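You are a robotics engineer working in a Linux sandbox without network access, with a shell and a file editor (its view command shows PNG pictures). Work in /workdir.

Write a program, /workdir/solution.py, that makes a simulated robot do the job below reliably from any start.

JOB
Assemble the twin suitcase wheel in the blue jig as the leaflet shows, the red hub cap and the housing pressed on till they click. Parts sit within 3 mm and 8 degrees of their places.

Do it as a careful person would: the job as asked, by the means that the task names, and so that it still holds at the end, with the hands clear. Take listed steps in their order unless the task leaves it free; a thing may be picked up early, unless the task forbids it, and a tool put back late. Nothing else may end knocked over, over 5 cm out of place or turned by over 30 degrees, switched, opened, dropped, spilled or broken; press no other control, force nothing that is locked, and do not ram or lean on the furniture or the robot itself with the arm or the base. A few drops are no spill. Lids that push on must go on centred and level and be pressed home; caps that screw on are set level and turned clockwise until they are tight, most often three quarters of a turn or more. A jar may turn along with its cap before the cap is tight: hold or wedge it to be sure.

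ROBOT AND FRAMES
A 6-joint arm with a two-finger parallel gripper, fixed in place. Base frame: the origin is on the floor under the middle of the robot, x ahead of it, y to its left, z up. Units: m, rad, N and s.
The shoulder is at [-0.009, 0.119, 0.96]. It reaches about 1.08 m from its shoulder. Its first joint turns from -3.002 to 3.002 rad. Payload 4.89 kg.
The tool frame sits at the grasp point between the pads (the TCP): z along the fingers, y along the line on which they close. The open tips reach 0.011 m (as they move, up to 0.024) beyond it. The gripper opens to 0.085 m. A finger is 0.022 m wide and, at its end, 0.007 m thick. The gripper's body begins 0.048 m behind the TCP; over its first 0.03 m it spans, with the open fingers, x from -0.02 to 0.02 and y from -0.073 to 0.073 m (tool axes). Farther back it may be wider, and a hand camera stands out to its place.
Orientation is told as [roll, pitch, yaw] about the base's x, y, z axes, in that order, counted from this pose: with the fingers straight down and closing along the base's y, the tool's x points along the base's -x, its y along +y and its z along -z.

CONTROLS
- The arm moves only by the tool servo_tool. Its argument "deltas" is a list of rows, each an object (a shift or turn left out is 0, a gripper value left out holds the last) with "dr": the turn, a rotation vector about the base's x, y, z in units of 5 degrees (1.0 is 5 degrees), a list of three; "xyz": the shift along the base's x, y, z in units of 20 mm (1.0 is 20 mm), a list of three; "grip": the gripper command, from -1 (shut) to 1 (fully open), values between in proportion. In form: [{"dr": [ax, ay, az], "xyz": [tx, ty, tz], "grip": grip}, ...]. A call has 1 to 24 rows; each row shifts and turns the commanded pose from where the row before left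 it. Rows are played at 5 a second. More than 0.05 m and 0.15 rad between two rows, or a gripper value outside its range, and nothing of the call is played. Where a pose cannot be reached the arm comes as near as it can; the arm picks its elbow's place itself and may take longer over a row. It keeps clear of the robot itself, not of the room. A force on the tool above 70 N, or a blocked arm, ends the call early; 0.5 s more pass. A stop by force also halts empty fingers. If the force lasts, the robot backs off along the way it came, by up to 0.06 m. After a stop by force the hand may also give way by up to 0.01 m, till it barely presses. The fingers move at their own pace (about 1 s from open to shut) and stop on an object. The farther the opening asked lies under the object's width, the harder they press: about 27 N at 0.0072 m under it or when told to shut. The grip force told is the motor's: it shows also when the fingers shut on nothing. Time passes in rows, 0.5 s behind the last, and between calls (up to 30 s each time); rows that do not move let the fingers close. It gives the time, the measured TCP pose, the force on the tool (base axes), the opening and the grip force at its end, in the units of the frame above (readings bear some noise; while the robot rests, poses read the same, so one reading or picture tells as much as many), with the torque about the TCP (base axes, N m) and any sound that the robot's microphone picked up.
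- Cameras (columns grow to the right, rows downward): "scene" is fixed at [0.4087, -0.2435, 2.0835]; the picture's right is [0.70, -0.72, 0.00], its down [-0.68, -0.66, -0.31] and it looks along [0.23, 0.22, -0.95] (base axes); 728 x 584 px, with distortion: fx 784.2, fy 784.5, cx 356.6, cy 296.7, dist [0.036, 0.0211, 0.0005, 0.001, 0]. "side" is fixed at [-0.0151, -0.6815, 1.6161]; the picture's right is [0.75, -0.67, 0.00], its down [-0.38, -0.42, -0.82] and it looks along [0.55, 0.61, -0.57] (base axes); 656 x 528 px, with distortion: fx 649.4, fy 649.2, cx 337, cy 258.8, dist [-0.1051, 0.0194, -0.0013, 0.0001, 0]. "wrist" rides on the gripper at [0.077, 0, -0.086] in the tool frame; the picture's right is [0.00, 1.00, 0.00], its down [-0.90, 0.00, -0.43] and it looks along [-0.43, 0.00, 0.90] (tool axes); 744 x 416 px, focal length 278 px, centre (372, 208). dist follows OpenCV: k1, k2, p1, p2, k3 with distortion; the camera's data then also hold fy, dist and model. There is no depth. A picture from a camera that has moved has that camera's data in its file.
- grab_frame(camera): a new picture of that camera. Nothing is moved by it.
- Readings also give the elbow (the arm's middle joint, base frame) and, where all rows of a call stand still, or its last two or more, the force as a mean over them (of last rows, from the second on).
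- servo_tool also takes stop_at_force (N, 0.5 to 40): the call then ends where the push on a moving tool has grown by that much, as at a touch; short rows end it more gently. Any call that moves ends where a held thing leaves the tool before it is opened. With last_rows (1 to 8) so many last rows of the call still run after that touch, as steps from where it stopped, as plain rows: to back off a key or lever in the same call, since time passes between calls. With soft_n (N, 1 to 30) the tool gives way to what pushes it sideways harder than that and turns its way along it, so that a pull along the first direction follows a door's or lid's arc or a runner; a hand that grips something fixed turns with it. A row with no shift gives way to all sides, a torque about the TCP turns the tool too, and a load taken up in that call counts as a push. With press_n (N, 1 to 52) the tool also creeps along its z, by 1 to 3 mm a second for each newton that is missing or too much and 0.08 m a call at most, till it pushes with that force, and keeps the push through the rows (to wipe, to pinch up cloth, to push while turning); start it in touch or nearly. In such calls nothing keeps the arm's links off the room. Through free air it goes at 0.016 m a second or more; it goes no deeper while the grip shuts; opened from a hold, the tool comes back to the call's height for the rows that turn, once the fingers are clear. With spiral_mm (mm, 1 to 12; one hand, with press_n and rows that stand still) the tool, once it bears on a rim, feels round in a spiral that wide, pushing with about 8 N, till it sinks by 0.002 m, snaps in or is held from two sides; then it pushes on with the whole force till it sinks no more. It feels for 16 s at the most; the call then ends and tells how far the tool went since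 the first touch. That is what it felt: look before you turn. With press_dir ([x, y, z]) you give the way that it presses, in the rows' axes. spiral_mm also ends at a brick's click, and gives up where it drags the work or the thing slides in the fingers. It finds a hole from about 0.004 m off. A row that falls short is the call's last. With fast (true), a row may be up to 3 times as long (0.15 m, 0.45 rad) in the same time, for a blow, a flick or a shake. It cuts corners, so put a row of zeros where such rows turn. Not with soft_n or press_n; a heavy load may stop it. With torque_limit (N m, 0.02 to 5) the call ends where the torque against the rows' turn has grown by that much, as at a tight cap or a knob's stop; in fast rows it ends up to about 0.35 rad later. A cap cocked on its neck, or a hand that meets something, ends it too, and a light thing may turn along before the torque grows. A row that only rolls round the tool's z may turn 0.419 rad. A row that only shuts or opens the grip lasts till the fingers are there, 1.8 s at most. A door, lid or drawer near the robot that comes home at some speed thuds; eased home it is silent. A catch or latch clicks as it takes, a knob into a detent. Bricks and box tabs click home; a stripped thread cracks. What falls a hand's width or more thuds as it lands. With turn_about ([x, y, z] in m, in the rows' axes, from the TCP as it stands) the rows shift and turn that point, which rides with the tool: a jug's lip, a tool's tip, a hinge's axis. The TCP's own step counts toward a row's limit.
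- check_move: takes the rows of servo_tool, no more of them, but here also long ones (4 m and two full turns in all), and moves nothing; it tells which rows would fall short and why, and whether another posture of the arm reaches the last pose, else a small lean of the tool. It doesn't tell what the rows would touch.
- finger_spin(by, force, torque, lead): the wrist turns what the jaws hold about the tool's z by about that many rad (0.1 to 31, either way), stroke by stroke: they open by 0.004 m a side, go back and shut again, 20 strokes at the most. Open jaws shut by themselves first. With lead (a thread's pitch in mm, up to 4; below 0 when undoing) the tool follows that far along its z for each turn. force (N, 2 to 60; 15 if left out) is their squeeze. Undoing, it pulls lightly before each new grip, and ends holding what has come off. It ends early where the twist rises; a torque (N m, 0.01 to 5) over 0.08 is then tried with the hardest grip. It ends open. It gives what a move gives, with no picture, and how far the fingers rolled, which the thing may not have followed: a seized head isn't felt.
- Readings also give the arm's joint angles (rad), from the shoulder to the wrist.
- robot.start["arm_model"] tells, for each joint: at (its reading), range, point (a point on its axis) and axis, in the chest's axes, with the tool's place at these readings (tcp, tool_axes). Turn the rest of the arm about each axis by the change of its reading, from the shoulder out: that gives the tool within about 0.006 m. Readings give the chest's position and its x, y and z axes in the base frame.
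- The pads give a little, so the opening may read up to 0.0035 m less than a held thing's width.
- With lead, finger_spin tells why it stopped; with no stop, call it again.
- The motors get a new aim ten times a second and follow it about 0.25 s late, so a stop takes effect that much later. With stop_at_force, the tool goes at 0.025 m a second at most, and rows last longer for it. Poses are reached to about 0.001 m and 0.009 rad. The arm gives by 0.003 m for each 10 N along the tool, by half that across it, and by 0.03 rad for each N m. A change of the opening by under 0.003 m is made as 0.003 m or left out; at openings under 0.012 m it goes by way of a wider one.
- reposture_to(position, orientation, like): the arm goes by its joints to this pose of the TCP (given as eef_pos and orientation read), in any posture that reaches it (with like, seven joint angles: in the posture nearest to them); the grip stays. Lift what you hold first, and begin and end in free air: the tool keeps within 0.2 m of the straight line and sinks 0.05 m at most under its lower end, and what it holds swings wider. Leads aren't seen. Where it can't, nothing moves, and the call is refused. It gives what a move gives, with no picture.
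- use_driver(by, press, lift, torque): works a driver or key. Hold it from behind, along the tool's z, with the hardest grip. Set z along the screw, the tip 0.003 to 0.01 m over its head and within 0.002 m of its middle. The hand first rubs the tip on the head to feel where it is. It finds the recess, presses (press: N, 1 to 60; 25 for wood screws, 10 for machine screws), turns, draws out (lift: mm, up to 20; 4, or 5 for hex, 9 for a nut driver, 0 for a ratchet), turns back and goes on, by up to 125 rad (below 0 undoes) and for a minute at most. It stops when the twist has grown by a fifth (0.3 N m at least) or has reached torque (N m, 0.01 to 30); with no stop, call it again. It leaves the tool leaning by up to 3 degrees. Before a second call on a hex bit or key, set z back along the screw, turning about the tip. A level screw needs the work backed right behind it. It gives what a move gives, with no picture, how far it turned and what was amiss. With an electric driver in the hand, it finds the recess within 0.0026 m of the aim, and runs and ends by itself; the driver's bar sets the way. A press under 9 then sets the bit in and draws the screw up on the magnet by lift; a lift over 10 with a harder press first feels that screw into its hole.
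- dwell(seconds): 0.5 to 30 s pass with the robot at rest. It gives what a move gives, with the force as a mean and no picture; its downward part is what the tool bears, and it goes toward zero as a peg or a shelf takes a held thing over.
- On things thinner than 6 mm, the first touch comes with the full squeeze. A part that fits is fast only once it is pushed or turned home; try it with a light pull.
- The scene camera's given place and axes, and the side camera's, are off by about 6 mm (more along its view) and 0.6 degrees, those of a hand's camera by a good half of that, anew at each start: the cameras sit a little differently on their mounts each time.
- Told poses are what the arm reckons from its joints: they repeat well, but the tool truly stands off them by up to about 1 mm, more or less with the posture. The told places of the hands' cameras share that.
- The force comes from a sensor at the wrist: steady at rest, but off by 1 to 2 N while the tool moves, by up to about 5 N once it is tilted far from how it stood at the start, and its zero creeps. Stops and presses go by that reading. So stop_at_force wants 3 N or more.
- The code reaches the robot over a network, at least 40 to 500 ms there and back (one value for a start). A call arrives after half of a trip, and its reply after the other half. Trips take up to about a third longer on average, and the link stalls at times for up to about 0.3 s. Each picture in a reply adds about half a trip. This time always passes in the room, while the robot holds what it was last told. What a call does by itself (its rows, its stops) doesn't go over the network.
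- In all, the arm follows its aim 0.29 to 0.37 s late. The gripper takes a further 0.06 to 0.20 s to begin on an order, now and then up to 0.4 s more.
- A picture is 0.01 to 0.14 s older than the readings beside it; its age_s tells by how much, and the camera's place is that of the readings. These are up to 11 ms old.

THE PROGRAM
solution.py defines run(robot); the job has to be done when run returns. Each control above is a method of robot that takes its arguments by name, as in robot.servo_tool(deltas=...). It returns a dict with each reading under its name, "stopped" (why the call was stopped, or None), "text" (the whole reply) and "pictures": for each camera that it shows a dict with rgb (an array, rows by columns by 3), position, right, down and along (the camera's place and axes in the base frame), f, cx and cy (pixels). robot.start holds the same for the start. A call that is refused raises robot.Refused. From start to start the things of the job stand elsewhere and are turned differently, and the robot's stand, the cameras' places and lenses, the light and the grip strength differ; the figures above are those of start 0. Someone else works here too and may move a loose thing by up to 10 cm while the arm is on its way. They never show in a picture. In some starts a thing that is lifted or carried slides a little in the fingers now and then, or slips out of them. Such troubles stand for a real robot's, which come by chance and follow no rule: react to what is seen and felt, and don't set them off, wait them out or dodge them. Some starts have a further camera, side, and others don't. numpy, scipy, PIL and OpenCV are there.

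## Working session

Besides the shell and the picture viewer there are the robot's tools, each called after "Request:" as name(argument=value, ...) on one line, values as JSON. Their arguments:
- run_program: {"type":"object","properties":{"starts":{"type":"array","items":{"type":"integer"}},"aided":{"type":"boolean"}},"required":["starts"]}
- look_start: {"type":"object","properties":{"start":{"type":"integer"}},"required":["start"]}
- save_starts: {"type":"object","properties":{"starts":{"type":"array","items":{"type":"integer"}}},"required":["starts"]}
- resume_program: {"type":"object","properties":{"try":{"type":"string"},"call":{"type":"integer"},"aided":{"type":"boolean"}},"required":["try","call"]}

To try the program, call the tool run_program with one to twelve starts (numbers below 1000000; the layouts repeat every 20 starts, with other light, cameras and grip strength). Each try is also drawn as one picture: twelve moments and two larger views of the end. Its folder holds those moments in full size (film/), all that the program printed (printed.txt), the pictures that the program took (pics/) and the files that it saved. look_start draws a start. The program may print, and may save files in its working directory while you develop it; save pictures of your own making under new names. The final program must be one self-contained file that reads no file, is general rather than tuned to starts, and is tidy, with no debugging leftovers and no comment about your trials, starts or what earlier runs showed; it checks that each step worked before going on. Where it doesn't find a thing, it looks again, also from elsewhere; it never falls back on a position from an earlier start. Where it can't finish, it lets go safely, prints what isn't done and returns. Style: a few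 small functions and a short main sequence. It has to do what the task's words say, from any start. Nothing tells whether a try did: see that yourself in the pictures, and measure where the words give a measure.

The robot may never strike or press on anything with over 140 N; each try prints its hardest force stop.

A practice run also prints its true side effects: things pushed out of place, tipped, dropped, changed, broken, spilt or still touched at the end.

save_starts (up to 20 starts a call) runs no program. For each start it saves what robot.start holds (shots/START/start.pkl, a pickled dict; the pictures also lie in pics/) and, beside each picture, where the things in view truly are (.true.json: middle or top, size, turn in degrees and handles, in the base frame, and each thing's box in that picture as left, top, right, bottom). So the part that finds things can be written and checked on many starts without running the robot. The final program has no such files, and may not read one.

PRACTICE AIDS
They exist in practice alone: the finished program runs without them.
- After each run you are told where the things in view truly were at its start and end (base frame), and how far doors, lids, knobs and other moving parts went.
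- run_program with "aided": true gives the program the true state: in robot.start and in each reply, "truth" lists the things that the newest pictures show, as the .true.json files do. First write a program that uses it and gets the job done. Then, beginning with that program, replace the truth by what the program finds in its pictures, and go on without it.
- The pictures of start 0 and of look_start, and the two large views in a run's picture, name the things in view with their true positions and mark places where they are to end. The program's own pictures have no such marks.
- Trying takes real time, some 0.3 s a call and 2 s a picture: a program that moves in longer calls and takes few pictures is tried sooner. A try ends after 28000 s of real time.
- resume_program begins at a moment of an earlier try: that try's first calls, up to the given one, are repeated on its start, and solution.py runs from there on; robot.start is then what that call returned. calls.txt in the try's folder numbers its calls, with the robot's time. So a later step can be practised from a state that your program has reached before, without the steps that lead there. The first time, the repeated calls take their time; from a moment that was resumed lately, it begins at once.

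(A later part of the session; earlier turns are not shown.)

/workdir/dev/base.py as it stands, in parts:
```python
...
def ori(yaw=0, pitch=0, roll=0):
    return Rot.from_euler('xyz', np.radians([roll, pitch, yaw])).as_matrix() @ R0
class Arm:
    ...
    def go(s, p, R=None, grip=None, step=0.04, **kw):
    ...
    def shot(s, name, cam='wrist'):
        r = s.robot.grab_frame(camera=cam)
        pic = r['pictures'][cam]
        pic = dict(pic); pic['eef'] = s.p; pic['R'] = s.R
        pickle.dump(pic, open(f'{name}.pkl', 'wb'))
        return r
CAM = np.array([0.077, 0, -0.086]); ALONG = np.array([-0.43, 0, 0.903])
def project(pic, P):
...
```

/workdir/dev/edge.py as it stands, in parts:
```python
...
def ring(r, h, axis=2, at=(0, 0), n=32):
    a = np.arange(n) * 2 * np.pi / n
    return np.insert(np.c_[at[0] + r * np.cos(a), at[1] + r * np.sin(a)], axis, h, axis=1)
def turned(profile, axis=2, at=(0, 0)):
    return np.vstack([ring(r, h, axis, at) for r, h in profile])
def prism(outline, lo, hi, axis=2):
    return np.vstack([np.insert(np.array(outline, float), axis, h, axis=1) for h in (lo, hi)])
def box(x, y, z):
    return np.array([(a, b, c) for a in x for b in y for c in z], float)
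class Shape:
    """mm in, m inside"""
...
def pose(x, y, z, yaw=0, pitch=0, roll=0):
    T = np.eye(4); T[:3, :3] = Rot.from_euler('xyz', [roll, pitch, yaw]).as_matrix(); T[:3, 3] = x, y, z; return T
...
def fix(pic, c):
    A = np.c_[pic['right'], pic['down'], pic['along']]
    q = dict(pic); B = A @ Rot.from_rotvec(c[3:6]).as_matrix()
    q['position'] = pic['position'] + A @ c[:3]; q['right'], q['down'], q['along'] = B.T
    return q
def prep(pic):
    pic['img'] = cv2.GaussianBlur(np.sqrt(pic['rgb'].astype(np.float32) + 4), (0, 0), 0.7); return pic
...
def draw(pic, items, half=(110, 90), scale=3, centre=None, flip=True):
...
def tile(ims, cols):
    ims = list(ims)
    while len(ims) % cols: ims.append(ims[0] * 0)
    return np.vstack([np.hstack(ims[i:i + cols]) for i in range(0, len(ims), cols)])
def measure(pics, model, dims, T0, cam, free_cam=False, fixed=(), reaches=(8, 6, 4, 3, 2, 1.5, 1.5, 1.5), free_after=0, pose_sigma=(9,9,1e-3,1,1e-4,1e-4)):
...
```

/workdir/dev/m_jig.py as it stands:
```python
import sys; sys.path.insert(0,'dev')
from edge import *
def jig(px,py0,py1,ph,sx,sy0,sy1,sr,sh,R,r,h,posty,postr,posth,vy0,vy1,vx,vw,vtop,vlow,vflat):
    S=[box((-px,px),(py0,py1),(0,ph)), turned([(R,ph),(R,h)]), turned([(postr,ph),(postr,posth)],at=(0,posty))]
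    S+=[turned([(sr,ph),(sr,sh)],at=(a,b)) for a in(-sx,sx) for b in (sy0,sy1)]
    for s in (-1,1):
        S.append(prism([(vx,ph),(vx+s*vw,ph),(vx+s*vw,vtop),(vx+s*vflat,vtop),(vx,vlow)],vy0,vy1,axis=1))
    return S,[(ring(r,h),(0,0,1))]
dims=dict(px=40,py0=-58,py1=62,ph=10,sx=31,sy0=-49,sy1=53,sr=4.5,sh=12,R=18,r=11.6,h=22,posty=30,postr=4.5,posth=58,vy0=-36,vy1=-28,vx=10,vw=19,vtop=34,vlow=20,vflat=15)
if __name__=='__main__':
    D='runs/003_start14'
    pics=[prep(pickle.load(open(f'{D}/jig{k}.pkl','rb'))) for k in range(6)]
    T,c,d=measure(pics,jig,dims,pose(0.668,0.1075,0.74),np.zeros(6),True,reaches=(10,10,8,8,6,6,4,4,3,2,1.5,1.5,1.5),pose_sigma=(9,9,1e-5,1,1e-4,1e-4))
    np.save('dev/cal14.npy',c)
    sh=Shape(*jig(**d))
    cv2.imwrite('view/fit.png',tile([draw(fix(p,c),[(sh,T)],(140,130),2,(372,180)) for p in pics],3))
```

View /workdir/view/fit.png

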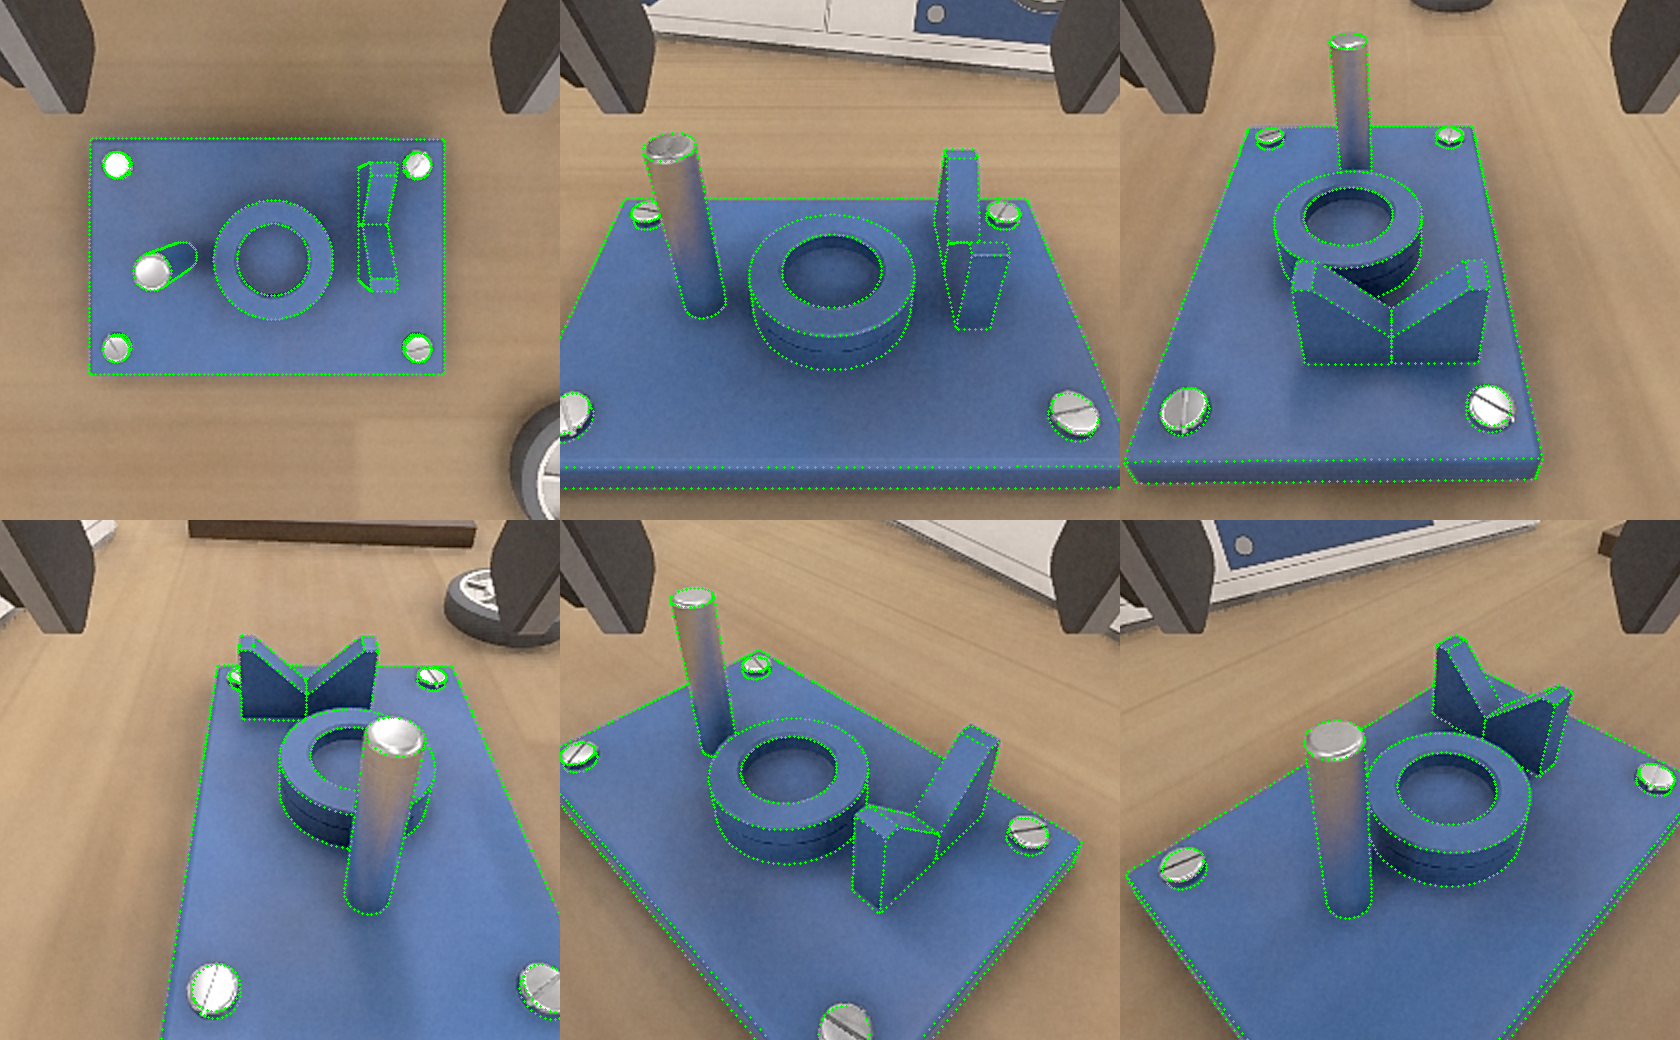

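```bash
cd /workdir && cat > dev/m_jig2.py <<'EOF'
import sys; sys.path.insert(0,'dev')
from m_jig import *
import glob
D='runs/003_start14'
dims={'px': 40, 'py0': -58, 'py1': 62, 'ph': 10, 'sx': 31, 'sy0': -49, 'sy1': 53, 'sr': 4.45, 'sh': 12.06, 'R': 19, 'r': 11.5, 'h': 22, 'posty': 31, 'postr': 5, 'posth': 55.31, 'vy0': -37, 'vy1': -29, 'vx': 11, 'vw': 19, 'vtop': 34, 'vlow': 19, 'vflat': 15}
pics=[]
for f in sorted(glob.glob(D+'/*.pkl')):
    p=pickle.load(open(f,'rb'))
    P=np.array([0.669,0.11,0.75]); uv=project(p,P)[0]; z=(P-p['position'])@p['along']
    if z>0.05 and 60<uv[0]<684 and 30<uv[1]<270 and z<0.3: pics.append(prep(p)); print(f,uv.round(),z.round(3))
T,c,d=measure(pics,jig,dims,pose(0.6693,0.1102,0.74),np.load('dev/cal14.npy'),True,reaches=(4,4,3,2,1.5,1.5,1.5,1.5),pose_sigma=(9,9,1e-5,1,1e-4,1e-4))
np.save('dev/cal14b.npy',c)
T,c,d=measure(pics,jig,dims,pose(0.6693,0.1102,0.74),np.load('dev/cal14.npy'),True,fixed=('px','py0','py1'),reaches=(4,4,3,2,1.5,1.5,1.5,1.5),pose_sigma=(9,9,1e-5,1,1e-4,1e-4))
EOF
time python3 dev/m_jig2.py
```

```text
runs/003_start14/jig0.pkl [379. 182.] 0.191
runs/003_start14/jig1.pkl [382. 162.] 0.138
runs/003_start14/jig2.pkl [402. 189.] 0.153
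runs/003_start14/jig3.pkl [341. 178.] 0.147
runs/003_start14/jig4.pkl [402. 172.] 0.143
runs/003_start14/jig5.pkl [355. 163.] 0.139
median res 0.255 n 6034 pose [0.6693 0.1103 0.74  ] [ 0.   -0.   -0.33] cam [ 0.0042  0.0015  0.0006  0.0014 -0.0061  0.0018]
{'px': 40.62, 'py0': -58.93, 'py1': 63.14, 'ph': 9.19, 'sx': 31.17, 'sy0': -49.17, 'sy1': 53.26, 'sr': 4.45, 'sh': 12.05, 'R': 19.27, 'r': 11.64, 'h': 21.25, 'posty': 31.4, 'postr': 4.98, 'posth': 55.36, 'vy0': -37.29, 'vy1': -29.3, 'vx': 11.24, 'vw': 19.39, 'vtop': 33.95, 'vlow': 18.56, 'vflat': 15.45}
median res 0.252 n 5976 pose [0.6695 0.1101 0.74  ] [ 0.   -0.   -0.26] cam [ 0.0041  0.0011  0.0026 -0.0003 -0.0056  0.0004]
{'px': 40.0, 'py0': -58.0, 'py1': 62.0, 'ph': 9.58, 'sx': 30.73, 'sy0': -48.46, 'sy1': 52.58, 'sr': 4.41, 'sh': 12.24, 'R': 19.06, 'r': 11.49, 'h': 21.29, 'posty': 31.01, 'postr': 4.92, 'posth': 54.85, 'vy0': -36.75, 'vy1': -28.88, 'vx': 11.08, 'vw': 19.12, 'vtop': 33.8, 'vlow': 18.67, 'vflat': 15.25}
real	0m4.427s
user	0m7.427s
sys	0m0.100s
```

```bash
cd /workdir && cat dev/base.py > solution.py; cat >> solution.py <<'EOF'
def view(a, name, look, yaw, pitch, dist, side=0):
    R = ori(yaw=yaw, pitch=pitch)
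    p = np.array(look) - R @ ALONG * dist - R @ CAM + R[:, 1] * side
    hi = a.p.copy(); hi[2] = max(0.87, hi[2])
    a.go(hi); a.go([p[0], p[1], max(p[2], 0.87)], R); a.go(p, R)
    p1 = a.p; e1 = Rot.from_matrix(a.R @ R.T).as_rotvec()
    a.r = a.robot.dwell(seconds=0.5)
    print(name, ((p1 - p) * 1000).round(1), e1.round(4), ((a.p - p) * 1000).round(1), Rot.from_matrix(a.R @ R.T).as_rotvec().round(4))
    a.shot(name)
def run(robot):
    a = Arm(robot)
    T = {t['name']: np.array(t['centre']) for t in robot.start['truth']}
    T['jig'] = np.array([0.72, 0.01, 0.765])
    V = [(0,25,0.17,0),(0,0,0.15,0),(0,0,0.3,0),(0,-25,0.14,0),(45,0,0.22,0.08),(90,-20,0.15,0),(90,10,0.24,0),(0,0,0.2,-0.1),(-90,-20,0.15,0),(-90,10,0.2,0),(-45,0,0.25,-0.08),(0,10,0.2,0.1)]
    for k, v in enumerate(V): view(a, f'jig{k}', T['jig'], *v)
    T['w'] = np.array([0.771, 0.193, 0.746])
    for nm, key in (('pin','axle pin'),('wheel','w'),('fork','wheel fork'),('bear','thrust bearing'),('cap','hub cap'),('house','wheel housing')):
        for k, v in enumerate([(0,-25,0.125),(70,-25,0.125),(0,15,0.15),(-80,-25,0.125),(-40,0,0.14)]):
            view(a, f'{nm}{k}', T[key], *v)
    a.go(a.p + [0, 0, 0.1], ori())
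    a.go([0.6, 0.25, 0.87], ori())
    for g in (1, 0.6, 0.3, 0, -0.3, -0.5, -0.7, -1):
        a.r = robot.servo_tool(deltas=[{'grip': g}]); print(g, a.r['time_s'], a.r['gripper_width'], a.r['grasp_force'])
        a.r = robot.dwell(seconds=1); print(g, a.r['time_s'], a.r['gripper_width'], a.r['grasp_force'], a.p)
        a.shot(f'grip{g}')
    a.go([0.6, 0.25, 0.78], ori())
    a.go([0.6, 0.25, 0.74], ori(), step=0.002, stop_at_force=4); print(a.r['text'])
    a.r = robot.dwell(seconds=1); print(a.r['text'])
    a.go([0.6, 0.25, 0.78], ori())
EOF
```

```text
(no output)
```

Request:
run_program(starts=[4], aided=true)

```text
start 4: the program ran to its end; ended at 312 s after 240 calls; force stops 0; side effects: none; picture: runs/004_start4/film.png
truly, at the start (base frame, m): axle pin middle [0.612, -0.022, 0.766], turned -154.0 degrees; suitcase wheel middle [0.83, -0.046, 0.746], turned -28.0 degrees; suitcase wheel middle [0.771, 0.193, 0.746], turned -134.0 degrees; wheel fork middle [0.774, -0.174, 0.768], turned 0.0 degrees; thrust bearing middle [0.692, -0.169, 0.763], turned 0.0 degrees; hub cap middle [0.835, 0.036, 0.746], turned 44.0 degrees; wheel housing middle [0.717, -0.264, 0.76], turned -16.0 degrees; fork rest middle [0.732, -0.169, 0.751], turned -90.0 degrees
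truly, at the end (base frame, m): axle pin middle [0.612, -0.022, 0.766], turned -154.0 degrees; suitcase wheel middle [0.86, -0.116, 0.746], turned -30.0 degrees; suitcase wheel middle [0.771, 0.193, 0.746], turned -134.0 degrees; wheel fork middle [0.774, -0.174, 0.768], turned 0.0 degrees; thrust bearing middle [0.692, -0.169, 0.763], turned 0.0 degrees; hub cap middle [0.835, 0.036, 0.746], turned 44.0 degrees; wheel housing middle [0.717, -0.264, 0.76], turned -16.0 degrees; roll of webbing middle [0.59, 0.455, 0.75], turned -90.0 degrees; packet of rings middle [0.715, 0.45, 0.75], turned 4.0 degrees; fork rest middle [0.732, -0.169, 0.751], turned -90.0 degrees
truly, parts that move: stapler arm turns from 0 (shut) to 9 (open) degrees: -0 at the start, -0 to -0 on the way, -0 at the end; white card box inner wall turns from 90 (shut) to 0 (open) degrees: -0 at the start, -0 to -0 on the way, -0 at the end; white card box wall top turns from 90 (shut) to 0 (open) degrees: -0 at the start, -0 to -0 on the way, -0 at the end; white card box right front ear turns from 90 (shut) to 0 (open) degrees: -0 at the start, -0 to -0 on the way, -0 at the end; white card box front wall turns from 90 (shut) to 0 (open) degrees: -0 at the start, -0 to -0 on the way, -0 at the end
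3 -1.1  0.9] [0.0009 0.0003 0.0024]
cap1 [ 0.5 -0.2 -0.4] [-0.0016  0.0025 -0.0009] [ 0.4 -0.2 -0.3] [-0.0025  0.0028 -0.0009]
cap2 [ 0.4 -0.5 -0.1] [-0.0019  0.0002 -0.0035] [ 0.4 -0.4  0.3] [-0.0019 -0.0018 -0.0035]
cap3 [0.  0.1 0.2] [ 0.0033  0.0006 -0.0017] [-0.2 -0.  -0.2] [0.0033 0.0006 0.0003]
cap4 [ 0.8  0.2 -0.3] [ 0.      0.     -0.0019] [ 0.7  0.2 -0.5] [ 0.      0.     -0.0019]
house0 [ 0.5 -0.1 -0.1] [0.0018 0.0023 0.0008] [0.6 0.1 0. ] [0.0018 0.0023 0.0008]
house1 [ 0.4 -0.4  0.8] [-0.0006  0.0051  0.0004] [ 0.2 -0.2  0.8] [-0.0006  0.0051  0.0004]
house2 [0.2 0.1 0.4] [ 0.0019 -0.0008  0.0025] [0.1 0.  0.5] [ 0.0019 -0.0018  0.0025]
house3 [-0.4 -0.1 -0.4] [-0.0005  0.0045  0.0012] [-0.5 -0.6 -0.4] [-0.0001  0.0027  0.002 ]
house4 [ 0.3 -0.6 -0.7] [ 0.0004 -0.0042  0.0001] [ 0.4 -0.4 -0.2] [-0.0009 -0.0058  0.0001]
1 279.0 0.0853 0.0
1 280.7 0.0853 0.0 [0.6003 0.2501 0.8708]
0.6 282.5 0.0683 0.1
0.6 284.2 0.0683 0.0 [0.6003 0.25   0.8708]
0.3 285.8 0.0551 0.0
0.3 287.4 0.0551 0.1 [0.6003 0.25   0.8708]
0 289.2 0.0425 0.0
0 290.9 0.0425 0.1 [0.6003 0.25   0.8708]
-0.3 292.6 0.0303 0.1
-0.3 294.3 0.0303 0.0 [0.6003 0.2501 0.8708]
-0.5 296.1 0.0211 0.0
-0.5 297.8 0.0211 0.0 [0.6003 0.25   0.8708]
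-0.7 299.3 0.0133 0.1
-0.7 301.0 0.0133 0.1 [0.6003 0.2501 0.8708]
-1 302.6 0.0 29.5
-1 304.2 0.0 29.0 [0.6003 0.2501 0.8708]
stopped stopped in row 11: the force on the tool changed by as much as was asked; the commanded pose now lies on the row's line, as far along as the tool got
time_s: 309.1
eef_pos: [0.5996, 0.25, 0.764]
orientation: [-0.005, 0.0, -0.002]
ft_force: [0.4, 0.6, 0.7]
ft_torque: [-0.06, 0.0, 0.01]
gripper_width: 0.0
grasp_force: 29.0
joint angles: [0.209, 0.59, 0.0, 1.881, 2.471, 1.576, 0.211]
elbow: [0.2898, 0.0562, 1.313]
joints allow a turn about the tool's z of: [2.793, -3.142]
chest position: [0.0001, -0.0001, 0.9604]
chest axes: [[1.0, 0.0, 0.0], [0.0, 1.0, 0.0], [0.0, 0.0, 1.0]]
stopped in row 11: the force on the tool changed by as much as was asked; the commanded pose now lies on the row's line, as far along as the tool got
time_s: 310.8
eef_pos: [0.5996, 0.25, 0.764]
orientation: [-0.005, -0.002, -0.002]
ft_force: [0.3, 0.5, 0.3]
mean force: [0.45, 0.57, 0.36]
ft_torque: [-0.08, 0.02, 0.01]
gripper_width: 0.0
grasp_force: 29.2
joint angles: [0.209, 0.59, 0.0, 1.883, 2.471, 1.576, 0.211]
elbow: [0.2898, 0.0562, 1.313]
chest position: [0.0001, -0.0001, 0.9604]
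chest axes: [[1.0, 0.0, 0.0], [0.0, 1.0, 0.0], [0.0, 0.0, 1.0]]
```

```bash
cd /workdir && head -20 runs/004_start4/printed.txt; cat > dev/m_jig3.py <<'EOF'
import sys; sys.path.insert(0,'dev')
from m_jig import *
D='runs/004_start4'
dims={'px': 40, 'py0': -58, 'py1': 62, 'ph': 10, 'sx': 31, 'sy0': -49, 'sy1': 53, 'sr': 4.45, 'sh': 12.06, 'R': 19, 'r': 11.5, 'h': 22, 'posty': 31, 'postr': 5, 'posth': 55.31, 'vy0': -37, 'vy1': -29, 'vx': 11, 'vw': 19, 'vtop': 34, 'vlow': 19, 'vflat': 15}
pics=[prep(pickle.load(open(f'{D}/jig{k}.pkl','rb'))) for k in range(12)]
T,c,d=measure(pics,jig,dims,pose(0.72,0.01,0.74),np.zeros(6),True,reaches=(12,10,8,6,4,4,3,2,1.5,1.5,1.5,1.5),free_after=5,pose_sigma=(9,9,1e-3,1,1e-3,1e-3))
np.save('dev/cal4.npy',c)
sh=Shape(*jig(**d))
cv2.imwrite('view/fit.png',tile([draw(fix(p,c),[(sh,T)],(250,150),1,(372,180)) for p in pics],3))
for p in pics: measure([p],jig,d,T,c,False,fixed=list(d),reaches=(2,1.5),pose_sigma=(9,9,9,1,1e-4,1e-4)) 
EOF
time python3 dev/m_jig3.py | grep -v "^{" ; python3 dev/m_jig3.py | head -2
```

```text
jig0 [-0.2 -0.7 -0. ] [ 0.0018 -0.0013 -0.0008] [-0.4 -0.8  0.2] [ 0.0018 -0.0033 -0.0008]
jig1 [ 0.6  0.  -0.1] [ 0.    -0.002  0.007] [ 0.4  0.1 -0.1] [ 0.    -0.002  0.007]
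jig2 [0.6 0.5 0.1] [ 0.     0.007 -0.002] [0.5 0.6 0.1] [ 0.     0.007 -0.002]
jig3 [-0.2 -0.4 -0.1] [0.0045 0.0033 0.0021] [-0.4 -0.4  0.1] [0.0045 0.0033 0.0021]
jig4 [ 0.3 -0.  -0.4] [-0.     -0.0028 -0.0034] [ 0.3 -0.  -0.3] [-0.     -0.0028 -0.0034]
jig5 [-0.5  0.3  0.4] [-0.0021  0.0019  0.0059] [-0.6  0.3  0.7] [-0.0031  0.0019  0.0059]
jig6 [-0.2  0.  -0.1] [-0.0035 -0.001   0.0004] [-0.3 -0.1 -0.1] [-0.0035 -0.001   0.0004]
jig7 [-0.6  0.1  0.6] [0.003 0.003 0.002] [-0.5  0.1  0.7] [0.003 0.001 0.002]
jig8 [ 0.1 -0.3 -0.3] [0.0001 0.0038 0.0024] [ 0.  -0.1 -0.1] [0.0001 0.0019 0.0031]
jig9 [ 0.  -0.3  0.6] [-0.0005  0.002   0.0041] [-0.1 -0.3  0.5] [-0.0005  0.002   0.0041]
jig10 [ 0.1 -0.1  0.5] [ 0.0014  0.0014 -0.0036] [ 0.1 -0.1  0.5] [ 0.0014  0.0014 -0.0036]
jig11 [ 0.4  0.4 -0.1] [-0.003   0.0005  0.0005] [ 0.4  0.4 -0. ] [-0.003   0.0005  0.0005]
pin0 [ 0.1  0.5 -0.1] [ 0.0027  0.0033 -0.0057] [0.1 0.4 0.2] [ 0.0027  0.0033 -0.0057]
pin1 [0.5 0.7 0.1] [0.0063 0.0006 0.0035] [0.3 0.6 0.1] [0.0041 0.0004 0.0011]
pin2 [0.  0.5 0.2] [ 0.0019  0.0032 -0.0025] [0.  0.5 0.5] [ 0.0019  0.0022 -0.0025]
pin3 [-0.2 -0.4  0.4] [-0.0036 -0.0006 -0.0017] [-0.4 -0.3  0.4] [-0.0036 -0.0006 -0.0017]
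pin4 [-0.8  0.7  0.4] [ 0.      0.     -0.0039] [-0.8  0.4  0.3] [ 0.      0.     -0.0039]
wheel0 [ 0.2 -0.7  0.9] [ 0.     -0.0007  0.    ] [ 0.2 -0.7  1. ] [ 0.     -0.0007  0.    ]
wheel1 [-0.   0.8 -0.1] [-0.0031  0.0011 -0.0017] [-0.2  0.7  0. ] [-0.0031  0.0011 -0.0017]
wheel2 [ 0.1  0.2 -0.1] [ 0.0019  0.0032 -0.0005] [0.1 0.2 0.3] [ 0.0019  0.0012 -0.0005]
median res 0.251 n 12457 pose [0.72   0.0094 0.7417] [ 0.07 -0.1  -0.09] cam [-0.0003  0.0006  0.0024 -0.0036  0.0035  0.0018]
median res 0.244 n 916 pose [0.72   0.0093 0.7419] [ 0.07 -0.1  -0.11] cam [-0.0003  0.0006  0.0024 -0.0036  0.0035  0.0018]
median res 0.243 n 1070 pose [0.7203 0.0095 0.7416] [ 0.07 -0.1  -0.03] cam [-0.0003  0.0006  0.0024 -0.0036  0.0035  0.0018]
median res 0.222 n 1090 pose [0.72   0.0094 0.7422] [ 0.07 -0.1  -0.1 ] cam [-0.0003  0.0006  0.0024 -0.0036  0.0035  0.0018]
median res 0.258 n 1050 pose [0.7202 0.0093 0.7415] [ 0.07 -0.1  -0.08] cam [-0.0003  0.0006  0.0024 -0.0036  0.0035  0.0018]
median res 0.243 n 1094 pose [0.7203 0.0093 0.7415] [ 0.07 -0.1  -0.06] cam [-0.0003  0.0006  0.0024 -0.0036  0.0035  0.0018]
median res 0.25 n 1009 pose [0.7199 0.0094 0.7414] [ 0.07 -0.1  -0.02] cam [-0.0003  0.0006  0.0024 -0.0036  0.0035  0.0018]
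median res 0.227 n 1037 pose [0.72   0.0091 0.7425] [ 0.07 -0.1  -0.02] cam [-0.0003  0.0006  0.0024 -0.0036  0.0035  0.0018]
median res 0.238 n 1144 pose [0.7201 0.0094 0.7417] [ 0.07 -0.1  -0.07] cam [-0.0003  0.0006  0.0024 -0.0036  0.0035  0.0018]
median res 0.25 n 936 pose [0.7201 0.0094 0.7419] [ 0.07 -0.1  -0.12] cam [-0.0003  0.0006  0.0024 -0.0036  0.0035  0.0018]
median res 0.235 n 951 pose [0.7198 0.0096 0.7422] [ 0.07 -0.1  -0.13] cam [-0.0003  0.0006  0.0024 -0.0036  0.0035  0.0018]
median res 0.238 n 1094 pose [0.7198 0.0095 0.742 ] [ 0.07 -0.1  -0.04] cam [-0.0003  0.0006  0.0024 -0.0036  0.0035  0.0018]
median res 0.257 n 1063 pose [0.7201 0.0092 0.7412] [ 0.07 -0.1  -0.16] cam [-0.0003  0.0006  0.0024 -0.0036  0.0035  0.0018]
median res 0.251 n 12457 pose [0.72   0.0094 0.7417] [ 0.07 -0.1  -0.09] cam [-0.0003  0.0006  0.0024 -0.0036  0.0035  0.0018]
{'px': 39.63, 'py0': -57.49, 'py1': 61.61, 'ph': 8.3, 'sx': 30.38, 'sy0': -47.83, 'sy1': 51.93, 'sr': 4.28, 'sh': 11.32, 'R': 18.75, 'r': 11.51, 'h': 20.0, 'posty': 30.7, 'postr': 4.76, 'posth': 53.24, 'vy0': -36.29, 'vy1': -28.47, 'vx': 10.96, 'vw': 18.8, 'vtop': 32.44, 'vlow': 17.52, 'vflat': 14.97}
real	0m9.632s
user	0m12.418s
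sys	0m0.251s
```

View /workdir/view/fit.png

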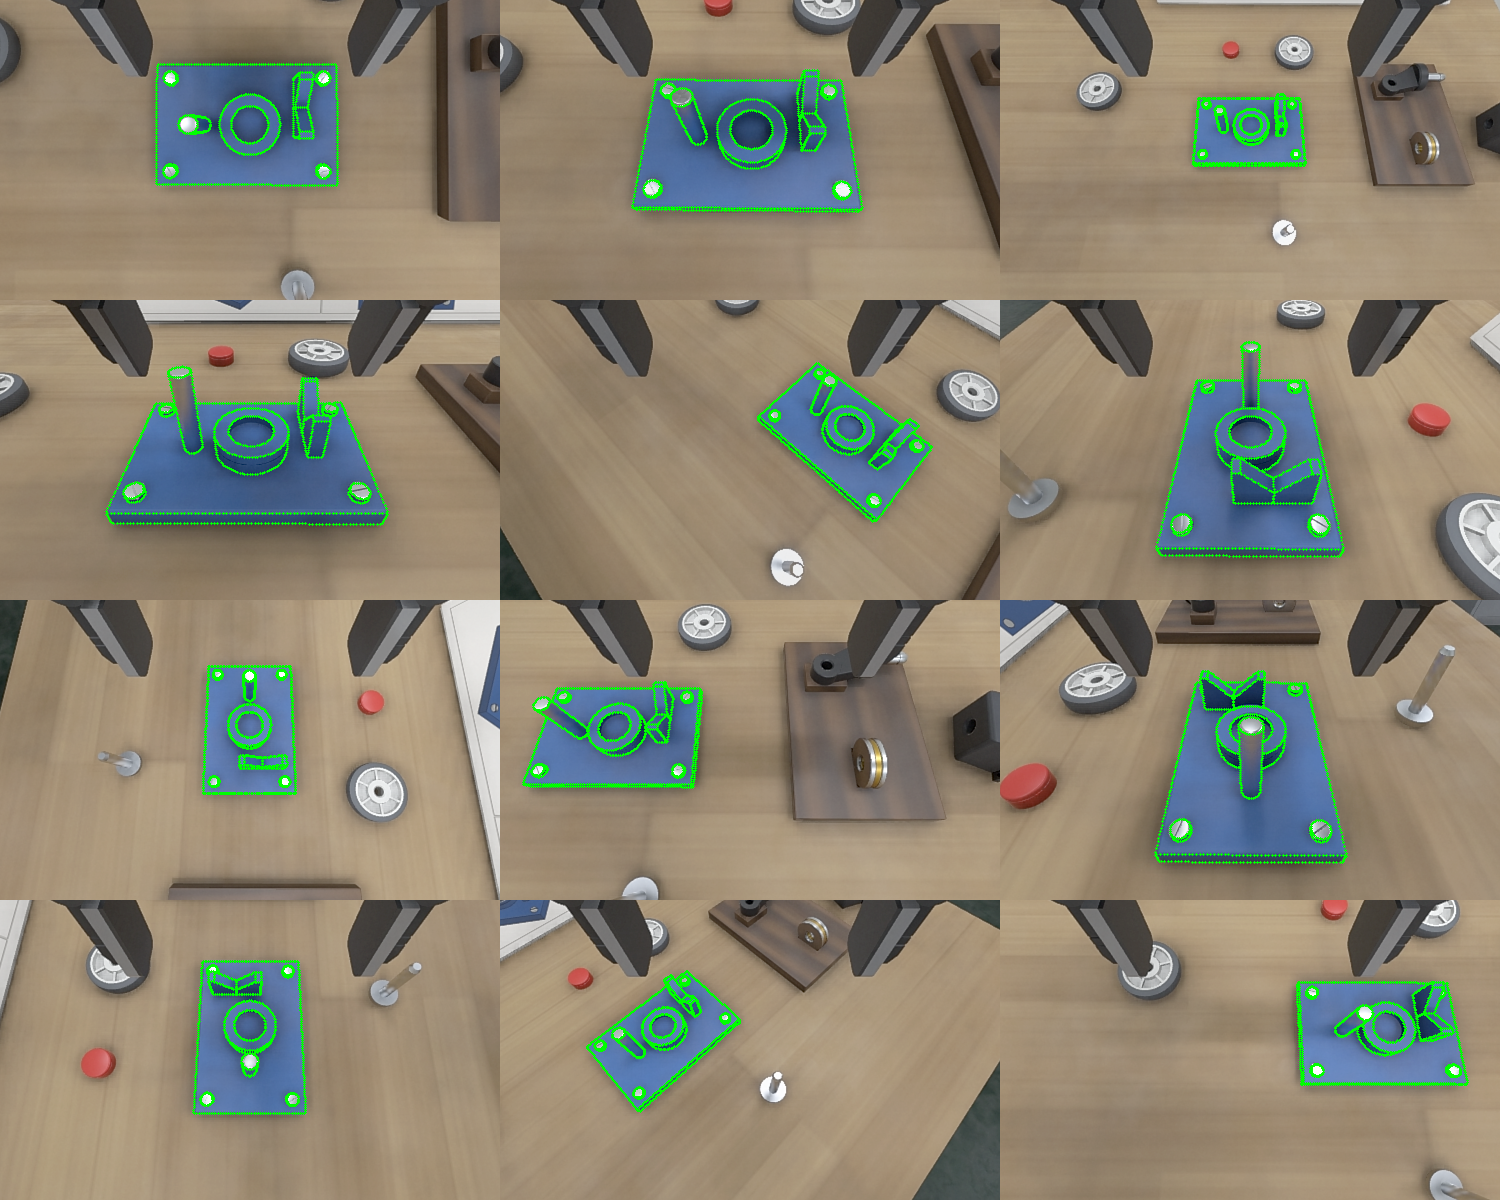

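```bash
cd /workdir && cat > dev/m_parts.py <<'EOF'
import sys; sys.path.insert(0,'dev')
from edge import *
def pin(R,h,r,H,t,rt): return [turned([(R,0),(R,h)]),turned([(r,h),(r,H-t),(rt,H)])],[]
def wheel(R,h,c,rt,rim,hub,hole,hh): return [turned([(rt,-h),(R,-c),(R,c),(rt,h)])],[(ring(r,z),(0,0,1)) for r,z in ((hub,hh),(hole,hh))]
def cap(R,h): return [turned([(R,0),(R,h)])],[]
def fork(re,t,off,y0,y1,R,rs,y2,tl,rt,w0,w1,hole):
    return [turned([(re,-t),(re,t)]),prism([(-w0,-2),(w0,-2),(off+w1,y0),(off-w1,y0)],-t+.01,t-.01),turned([(R,y0),(R,y1)],1,(off,0)),turned([(rs,y1),(rs,y2+tl),(rt,y2)],1,(off,0))],[(ring(hole,t),(0,0,1))]
def bear(R,t,m,hole): return [turned([(R,-t),(R,t)],1)],[(ring(hole,s*t,1),(0,s,0)) for s in (-1,1)]
def house(w0,w1,W,h,H,L,f,hole): return [prism([(-w0,0),(w0,0),(w1,-L+f),(-w1,-L+f)],-h,h),box((-W,W),(-L,-L+f),(-H,H))],[(ring(hole,0,1),(0,1,0))]
sets={'runs/004_start4':(np.load('dev/cal4.npy'),5,dict(pin=pose(.612,-.022,.74),wheel=pose(.771,.193,.7465),cap=pose(.835,.036,.74),fork=pose(.7685,-.148,.768),bear=pose(.692,-.169,.763),house=pose(.7214,-.2486,.76,np.radians(-16)))),
      'runs/003_start14':(np.array([0.0041,0.0011,0.0036,-0.0003,-0.0056,0.0004]),6,dict(pin=pose(.553,.347,.74),wheel=pose(.715,.326,.7465),cap=pose(.489,-.179,.74),fork=pose(.696,-.110,.768,np.radians(-5)),bear=pose(.618,-.124,.763,np.radians(-5)),house=pose(.4792,.0068,.76,np.radians(10))))}
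P=dict(pin=(pin,dict(R=11,h=3,r=4,H=52,t=3,rt=2.5)),wheel=(wheel,dict(R=24.5,h=6,c=4,rt=20,rim=20,hub=9.5,hole=4.4,hh=6.5)),cap=(cap,dict(R=11,h=11)),
 fork=(fork,dict(re=11,t=6,off=11,y0=-28,y1=-37,R=16,rs=5,y2=-63,tl=4,rt=3,w0=9,w1=13,hole=4.5)),bear=(bear,dict(R=16.5,t=5,m=2,hole=6)),house=(house,dict(w0=19,w1=24,W=29,h=20,H=20,L=32,f=3.5,hole=6.5)))
for nm in sys.argv[1:]:
  ims=[]
  for D,(c,n,T0) in sets.items():
    pics=[prep(pickle.load(open(f'{D}/{nm}{k}.pkl','rb'))) for k in range(n) if (D[-2:],nm,k)!=('14','house',3)]
    print(nm,D)
    T,c,d=measure(pics,*P[nm],T0[nm],c,False,reaches=(6,6,4,4,4,3,3,2,1.5,1.5,1.5),free_after=3,pose_sigma=(9,9,3e-4,1 if nm in('fork','bear','house') else 1e-4,1e-4,1e-4))
    sh=Shape(*P[nm][0](**d))
    ims+=[draw(fix(p,c),[(sh,T)],(100,85),2) for p in pics[:4]]
  cv2.imwrite(f'view/fit_{nm}.png',tile(ims,4))
EOF
time python3 dev/m_parts.py pin wheel cap fork bear house; python3 -c "
import cv2,numpy as np
cv2.imwrite('view/fit.png',np.vstack([cv2.imread(f'view/fit_{n}.png') for n in ('fork','house')]))"
```

```text
pin runs/004_start4
median res 0.251 n 1118 pose [ 0.6115 -0.0224  0.74  ] [ 0. -0. -0.] cam [-0.0003  0.0006  0.0024 -0.0036  0.0035  0.0018]
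{'R': 11.04, 'h': 7.09, 'r': 3.88, 'H': 52.82, 't': 2.93, 'rt': 2.63}
pin runs/003_start14
median res 0.248 n 1234 pose [0.5525 0.3466 0.7402] [-0. -0. -0.] cam [ 0.0041  0.0011  0.0036 -0.0003 -0.0056  0.0004]
{'R': 11.12, 'h': 5.88, 'r': 3.93, 'H': 52.14, 't': 2.92, 'rt': 2.6}
wheel runs/004_start4
median res 0.284 n 1413 pose [0.7716 0.1924 0.7474] [-0. -0.  0.] cam [-0.0003  0.0006  0.0024 -0.0036  0.0035  0.0018]
{'R': 24.49, 'h': 6.0, 'c': 5.03, 'rt': 20.0, 'rim': 20.0, 'hub': 9.5, 'hole': 4.29, 'hh': 6.47}
wheel runs/003_start14
median res 0.252 n 1671 pose [0.7145 0.3262 0.7466] [0. 0. 0.] cam [ 0.0041  0.0011  0.0036 -0.0003 -0.0056  0.0004]
{'R': 24.73, 'h': 6.0, 'c': 5.05, 'rt': 20.0, 'rim': 20.0, 'hub': 9.59, 'hole': 4.19, 'hh': 6.51}
cap runs/004_start4
median res 0.255 n 530 pose [0.8349 0.0353 0.7411] [ 0. -0.  0.] cam [-0.0003  0.0006  0.0024 -0.0036  0.0035  0.0018]
{'R': 10.67, 'h': 9.47}
cap runs/003_start14
median res 0.257 n 601 pose [ 0.4891 -0.1788  0.7403] [ 0. -0.  0.] cam [ 0.0041  0.0011  0.0036 -0.0003 -0.0056  0.0004]
{'R': 10.76, 'h': 9.4}
fork runs/004_start4
median res 0.253 n 1846 pose [ 0.765  -0.1477  0.7687] [-0.   -0.   -0.08] cam [-0.0003  0.0006  0.0024 -0.0036  0.0035  0.0018]
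{'re': 10.96, 't': 5.37, 'off': 10.91, 'y0': -29.42, 'y1': -36.93, 'R': 15.86, 'rs': 4.97, 'y2': -63.95, 'tl': 3.34, 'rt': 3.36, 'w0': 9.86, 'w1': 14.15, 'hole': 4.12}
fork runs/003_start14
median res 0.266 n 2167 pose [ 0.6927 -0.1083  0.7682] [ 0.   -0.   -5.39] cam [ 0.0041  0.0011  0.0036 -0.0003 -0.0056  0.0004]
{'re': 10.98, 't': 5.39, 'off': 10.97, 'y0': -29.5, 'y1': -37.16, 'R': 16.07, 'rs': 5.01, 'y2': -64.36, 'tl': 4.16, 'rt': 3.32, 'w0': 9.9, 'w1': 14.24, 'hole': 4.1}
bear runs/004_start4
median res 0.273 n 745 pose [ 0.692  -0.1693  0.7632] [ 0.    0.   -0.09] cam [-0.0003  0.0006  0.0024 -0.0036  0.0035  0.0018]
{'R': 16.58, 't': 4.97, 'm': 2.0, 'hole': 6.23}
bear runs/003_start14
median res 0.269 n 1013 pose [ 0.6182 -0.1235  0.7627] [ 0.    0.   -5.28] cam [ 0.0041  0.0011  0.0036 -0.0003 -0.0056  0.0004]
{'R': 16.77, 't': 5.0, 'm': 2.0, 'hole': 6.3}
house runs/004_start4
median res 0.254 n 1591 pose [ 0.7201 -0.2504  0.7609] [  0.    -0.   -15.91] cam [-0.0003  0.0006  0.0024 -0.0036  0.0035  0.0018]
{'w0': 19.1, 'w1': 22.72, 'W': 28.81, 'h': 19.26, 'H': 19.88, 'L': 30.69, 'f': 3.92, 'hole': 5.49}
house runs/003_start14
median res 0.243 n 1547 pose [0.4786 0.006  0.7603] [-0.  -0.   9.8] cam [ 0.0041  0.0011  0.0036 -0.0003 -0.0056  0.0004]
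{'w0': 19.15, 'w1': 22.79, 'W': 29.06, 'h': 19.5, 'H': 20.05, 'L': 31.06, 'f': 4.04, 'hole': 5.47}
real	0m12.131s
user	0m13.961s
sys	0m0.672s
```

View /workdir/view/fit.png

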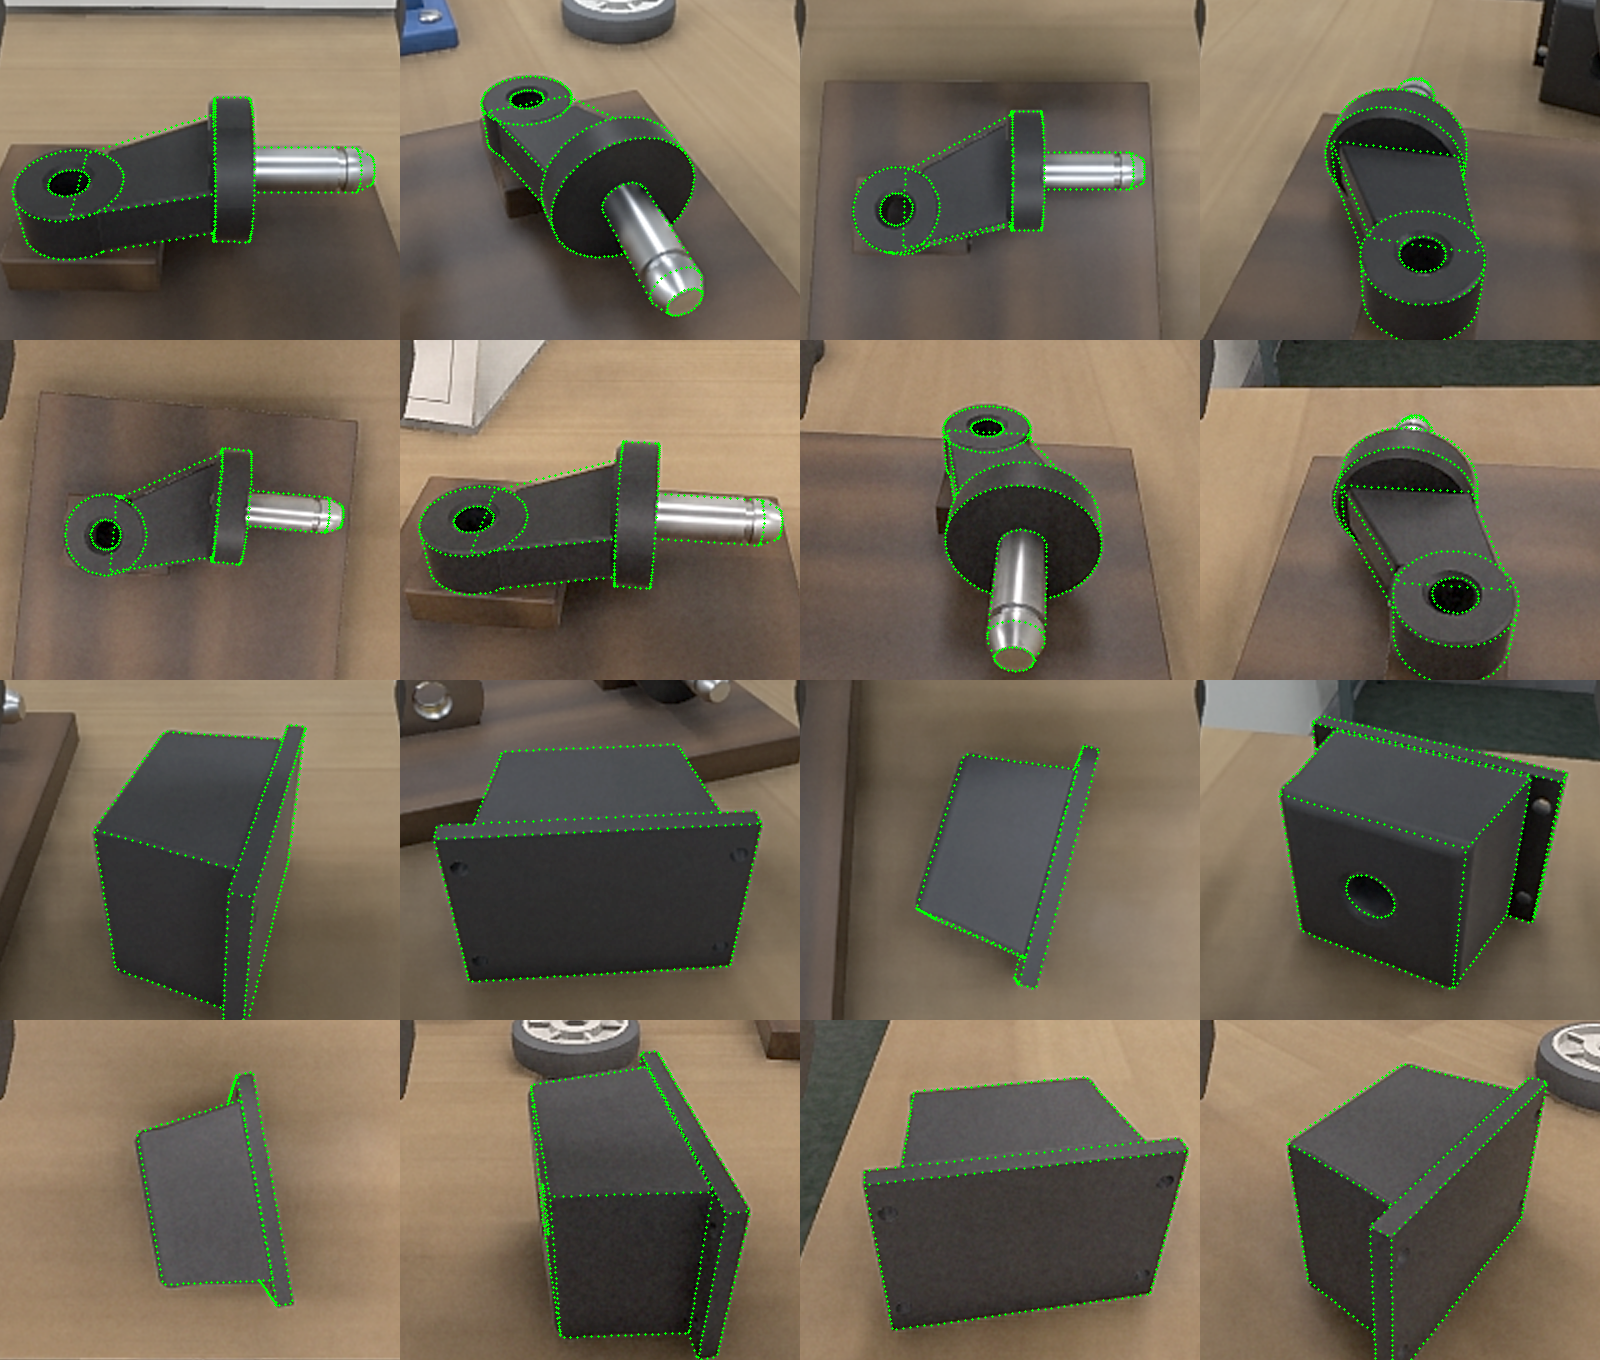

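```bash
cd /workdir && cat dev/base.py > solution.py; cat >> solution.py <<'EOF'
def err(a, p, R): return ((a.p - p) * 1000).round(2), (Rot.from_matrix(a.R @ R.T).as_rotvec() * 1000).round(1)
def run(robot):
    a = Arm(robot)
    rng = np.random.default_rng(0)
    for k in range(4):
        p = np.array([0.7, 0.0, 0.86]) + rng.uniform(-1, 1, 3) * [0.1, 0.1, 0.0]; R = ori(yaw=90)
        a.go(p, R); print('go', *err(a, p, R), a.r['time_s'])
        for i in range(2):
            a.r = robot.servo_tool(deltas=[{}]); print('  still', *err(a, p, R), a.r['time_s'])
        for i in range(4):
            a.go(p, R); print('  corr', *err(a, p, R), a.r['time_s'])
    for ax in range(3):
        p = a.p
        for i in range(6):
            d = np.zeros(3); d[ax] = 0.0002 * (1 if i < 4 else -1)
            a.r = robot.servo_tool(deltas=[{'xyz': list(d / 0.02)}]); print('  step', ax, *err(a, p, R), a.r['ft_force'])
    p = a.p
    for i in range(6):
        a.r = robot.servo_tool(deltas=[{'xyz': [0, 0, -0.1]}] * 3, stop_at_force=5); print('  down', *err(a, p, R), a.r['ft_force'], a.r['time_s'])
    p = a.p
    for i in range(6):
        a.r = robot.servo_tool(deltas=[{'xyz': [0, 0.1, 0]}] * 3, stop_at_force=5); print('  fwd', *err(a, p, R), a.r['ft_force'], a.r['time_s'])
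    print(robot.check_move(deltas=[{'xyz': [20, 0, 0]}]))
    a.go([0.6, 0, 0.95], ori(pitch=-60)); a.go([0.65, -0.1, 1.15], ori(pitch=-75)); a.shot('sign')
EOF
```

```text
(no output)
```

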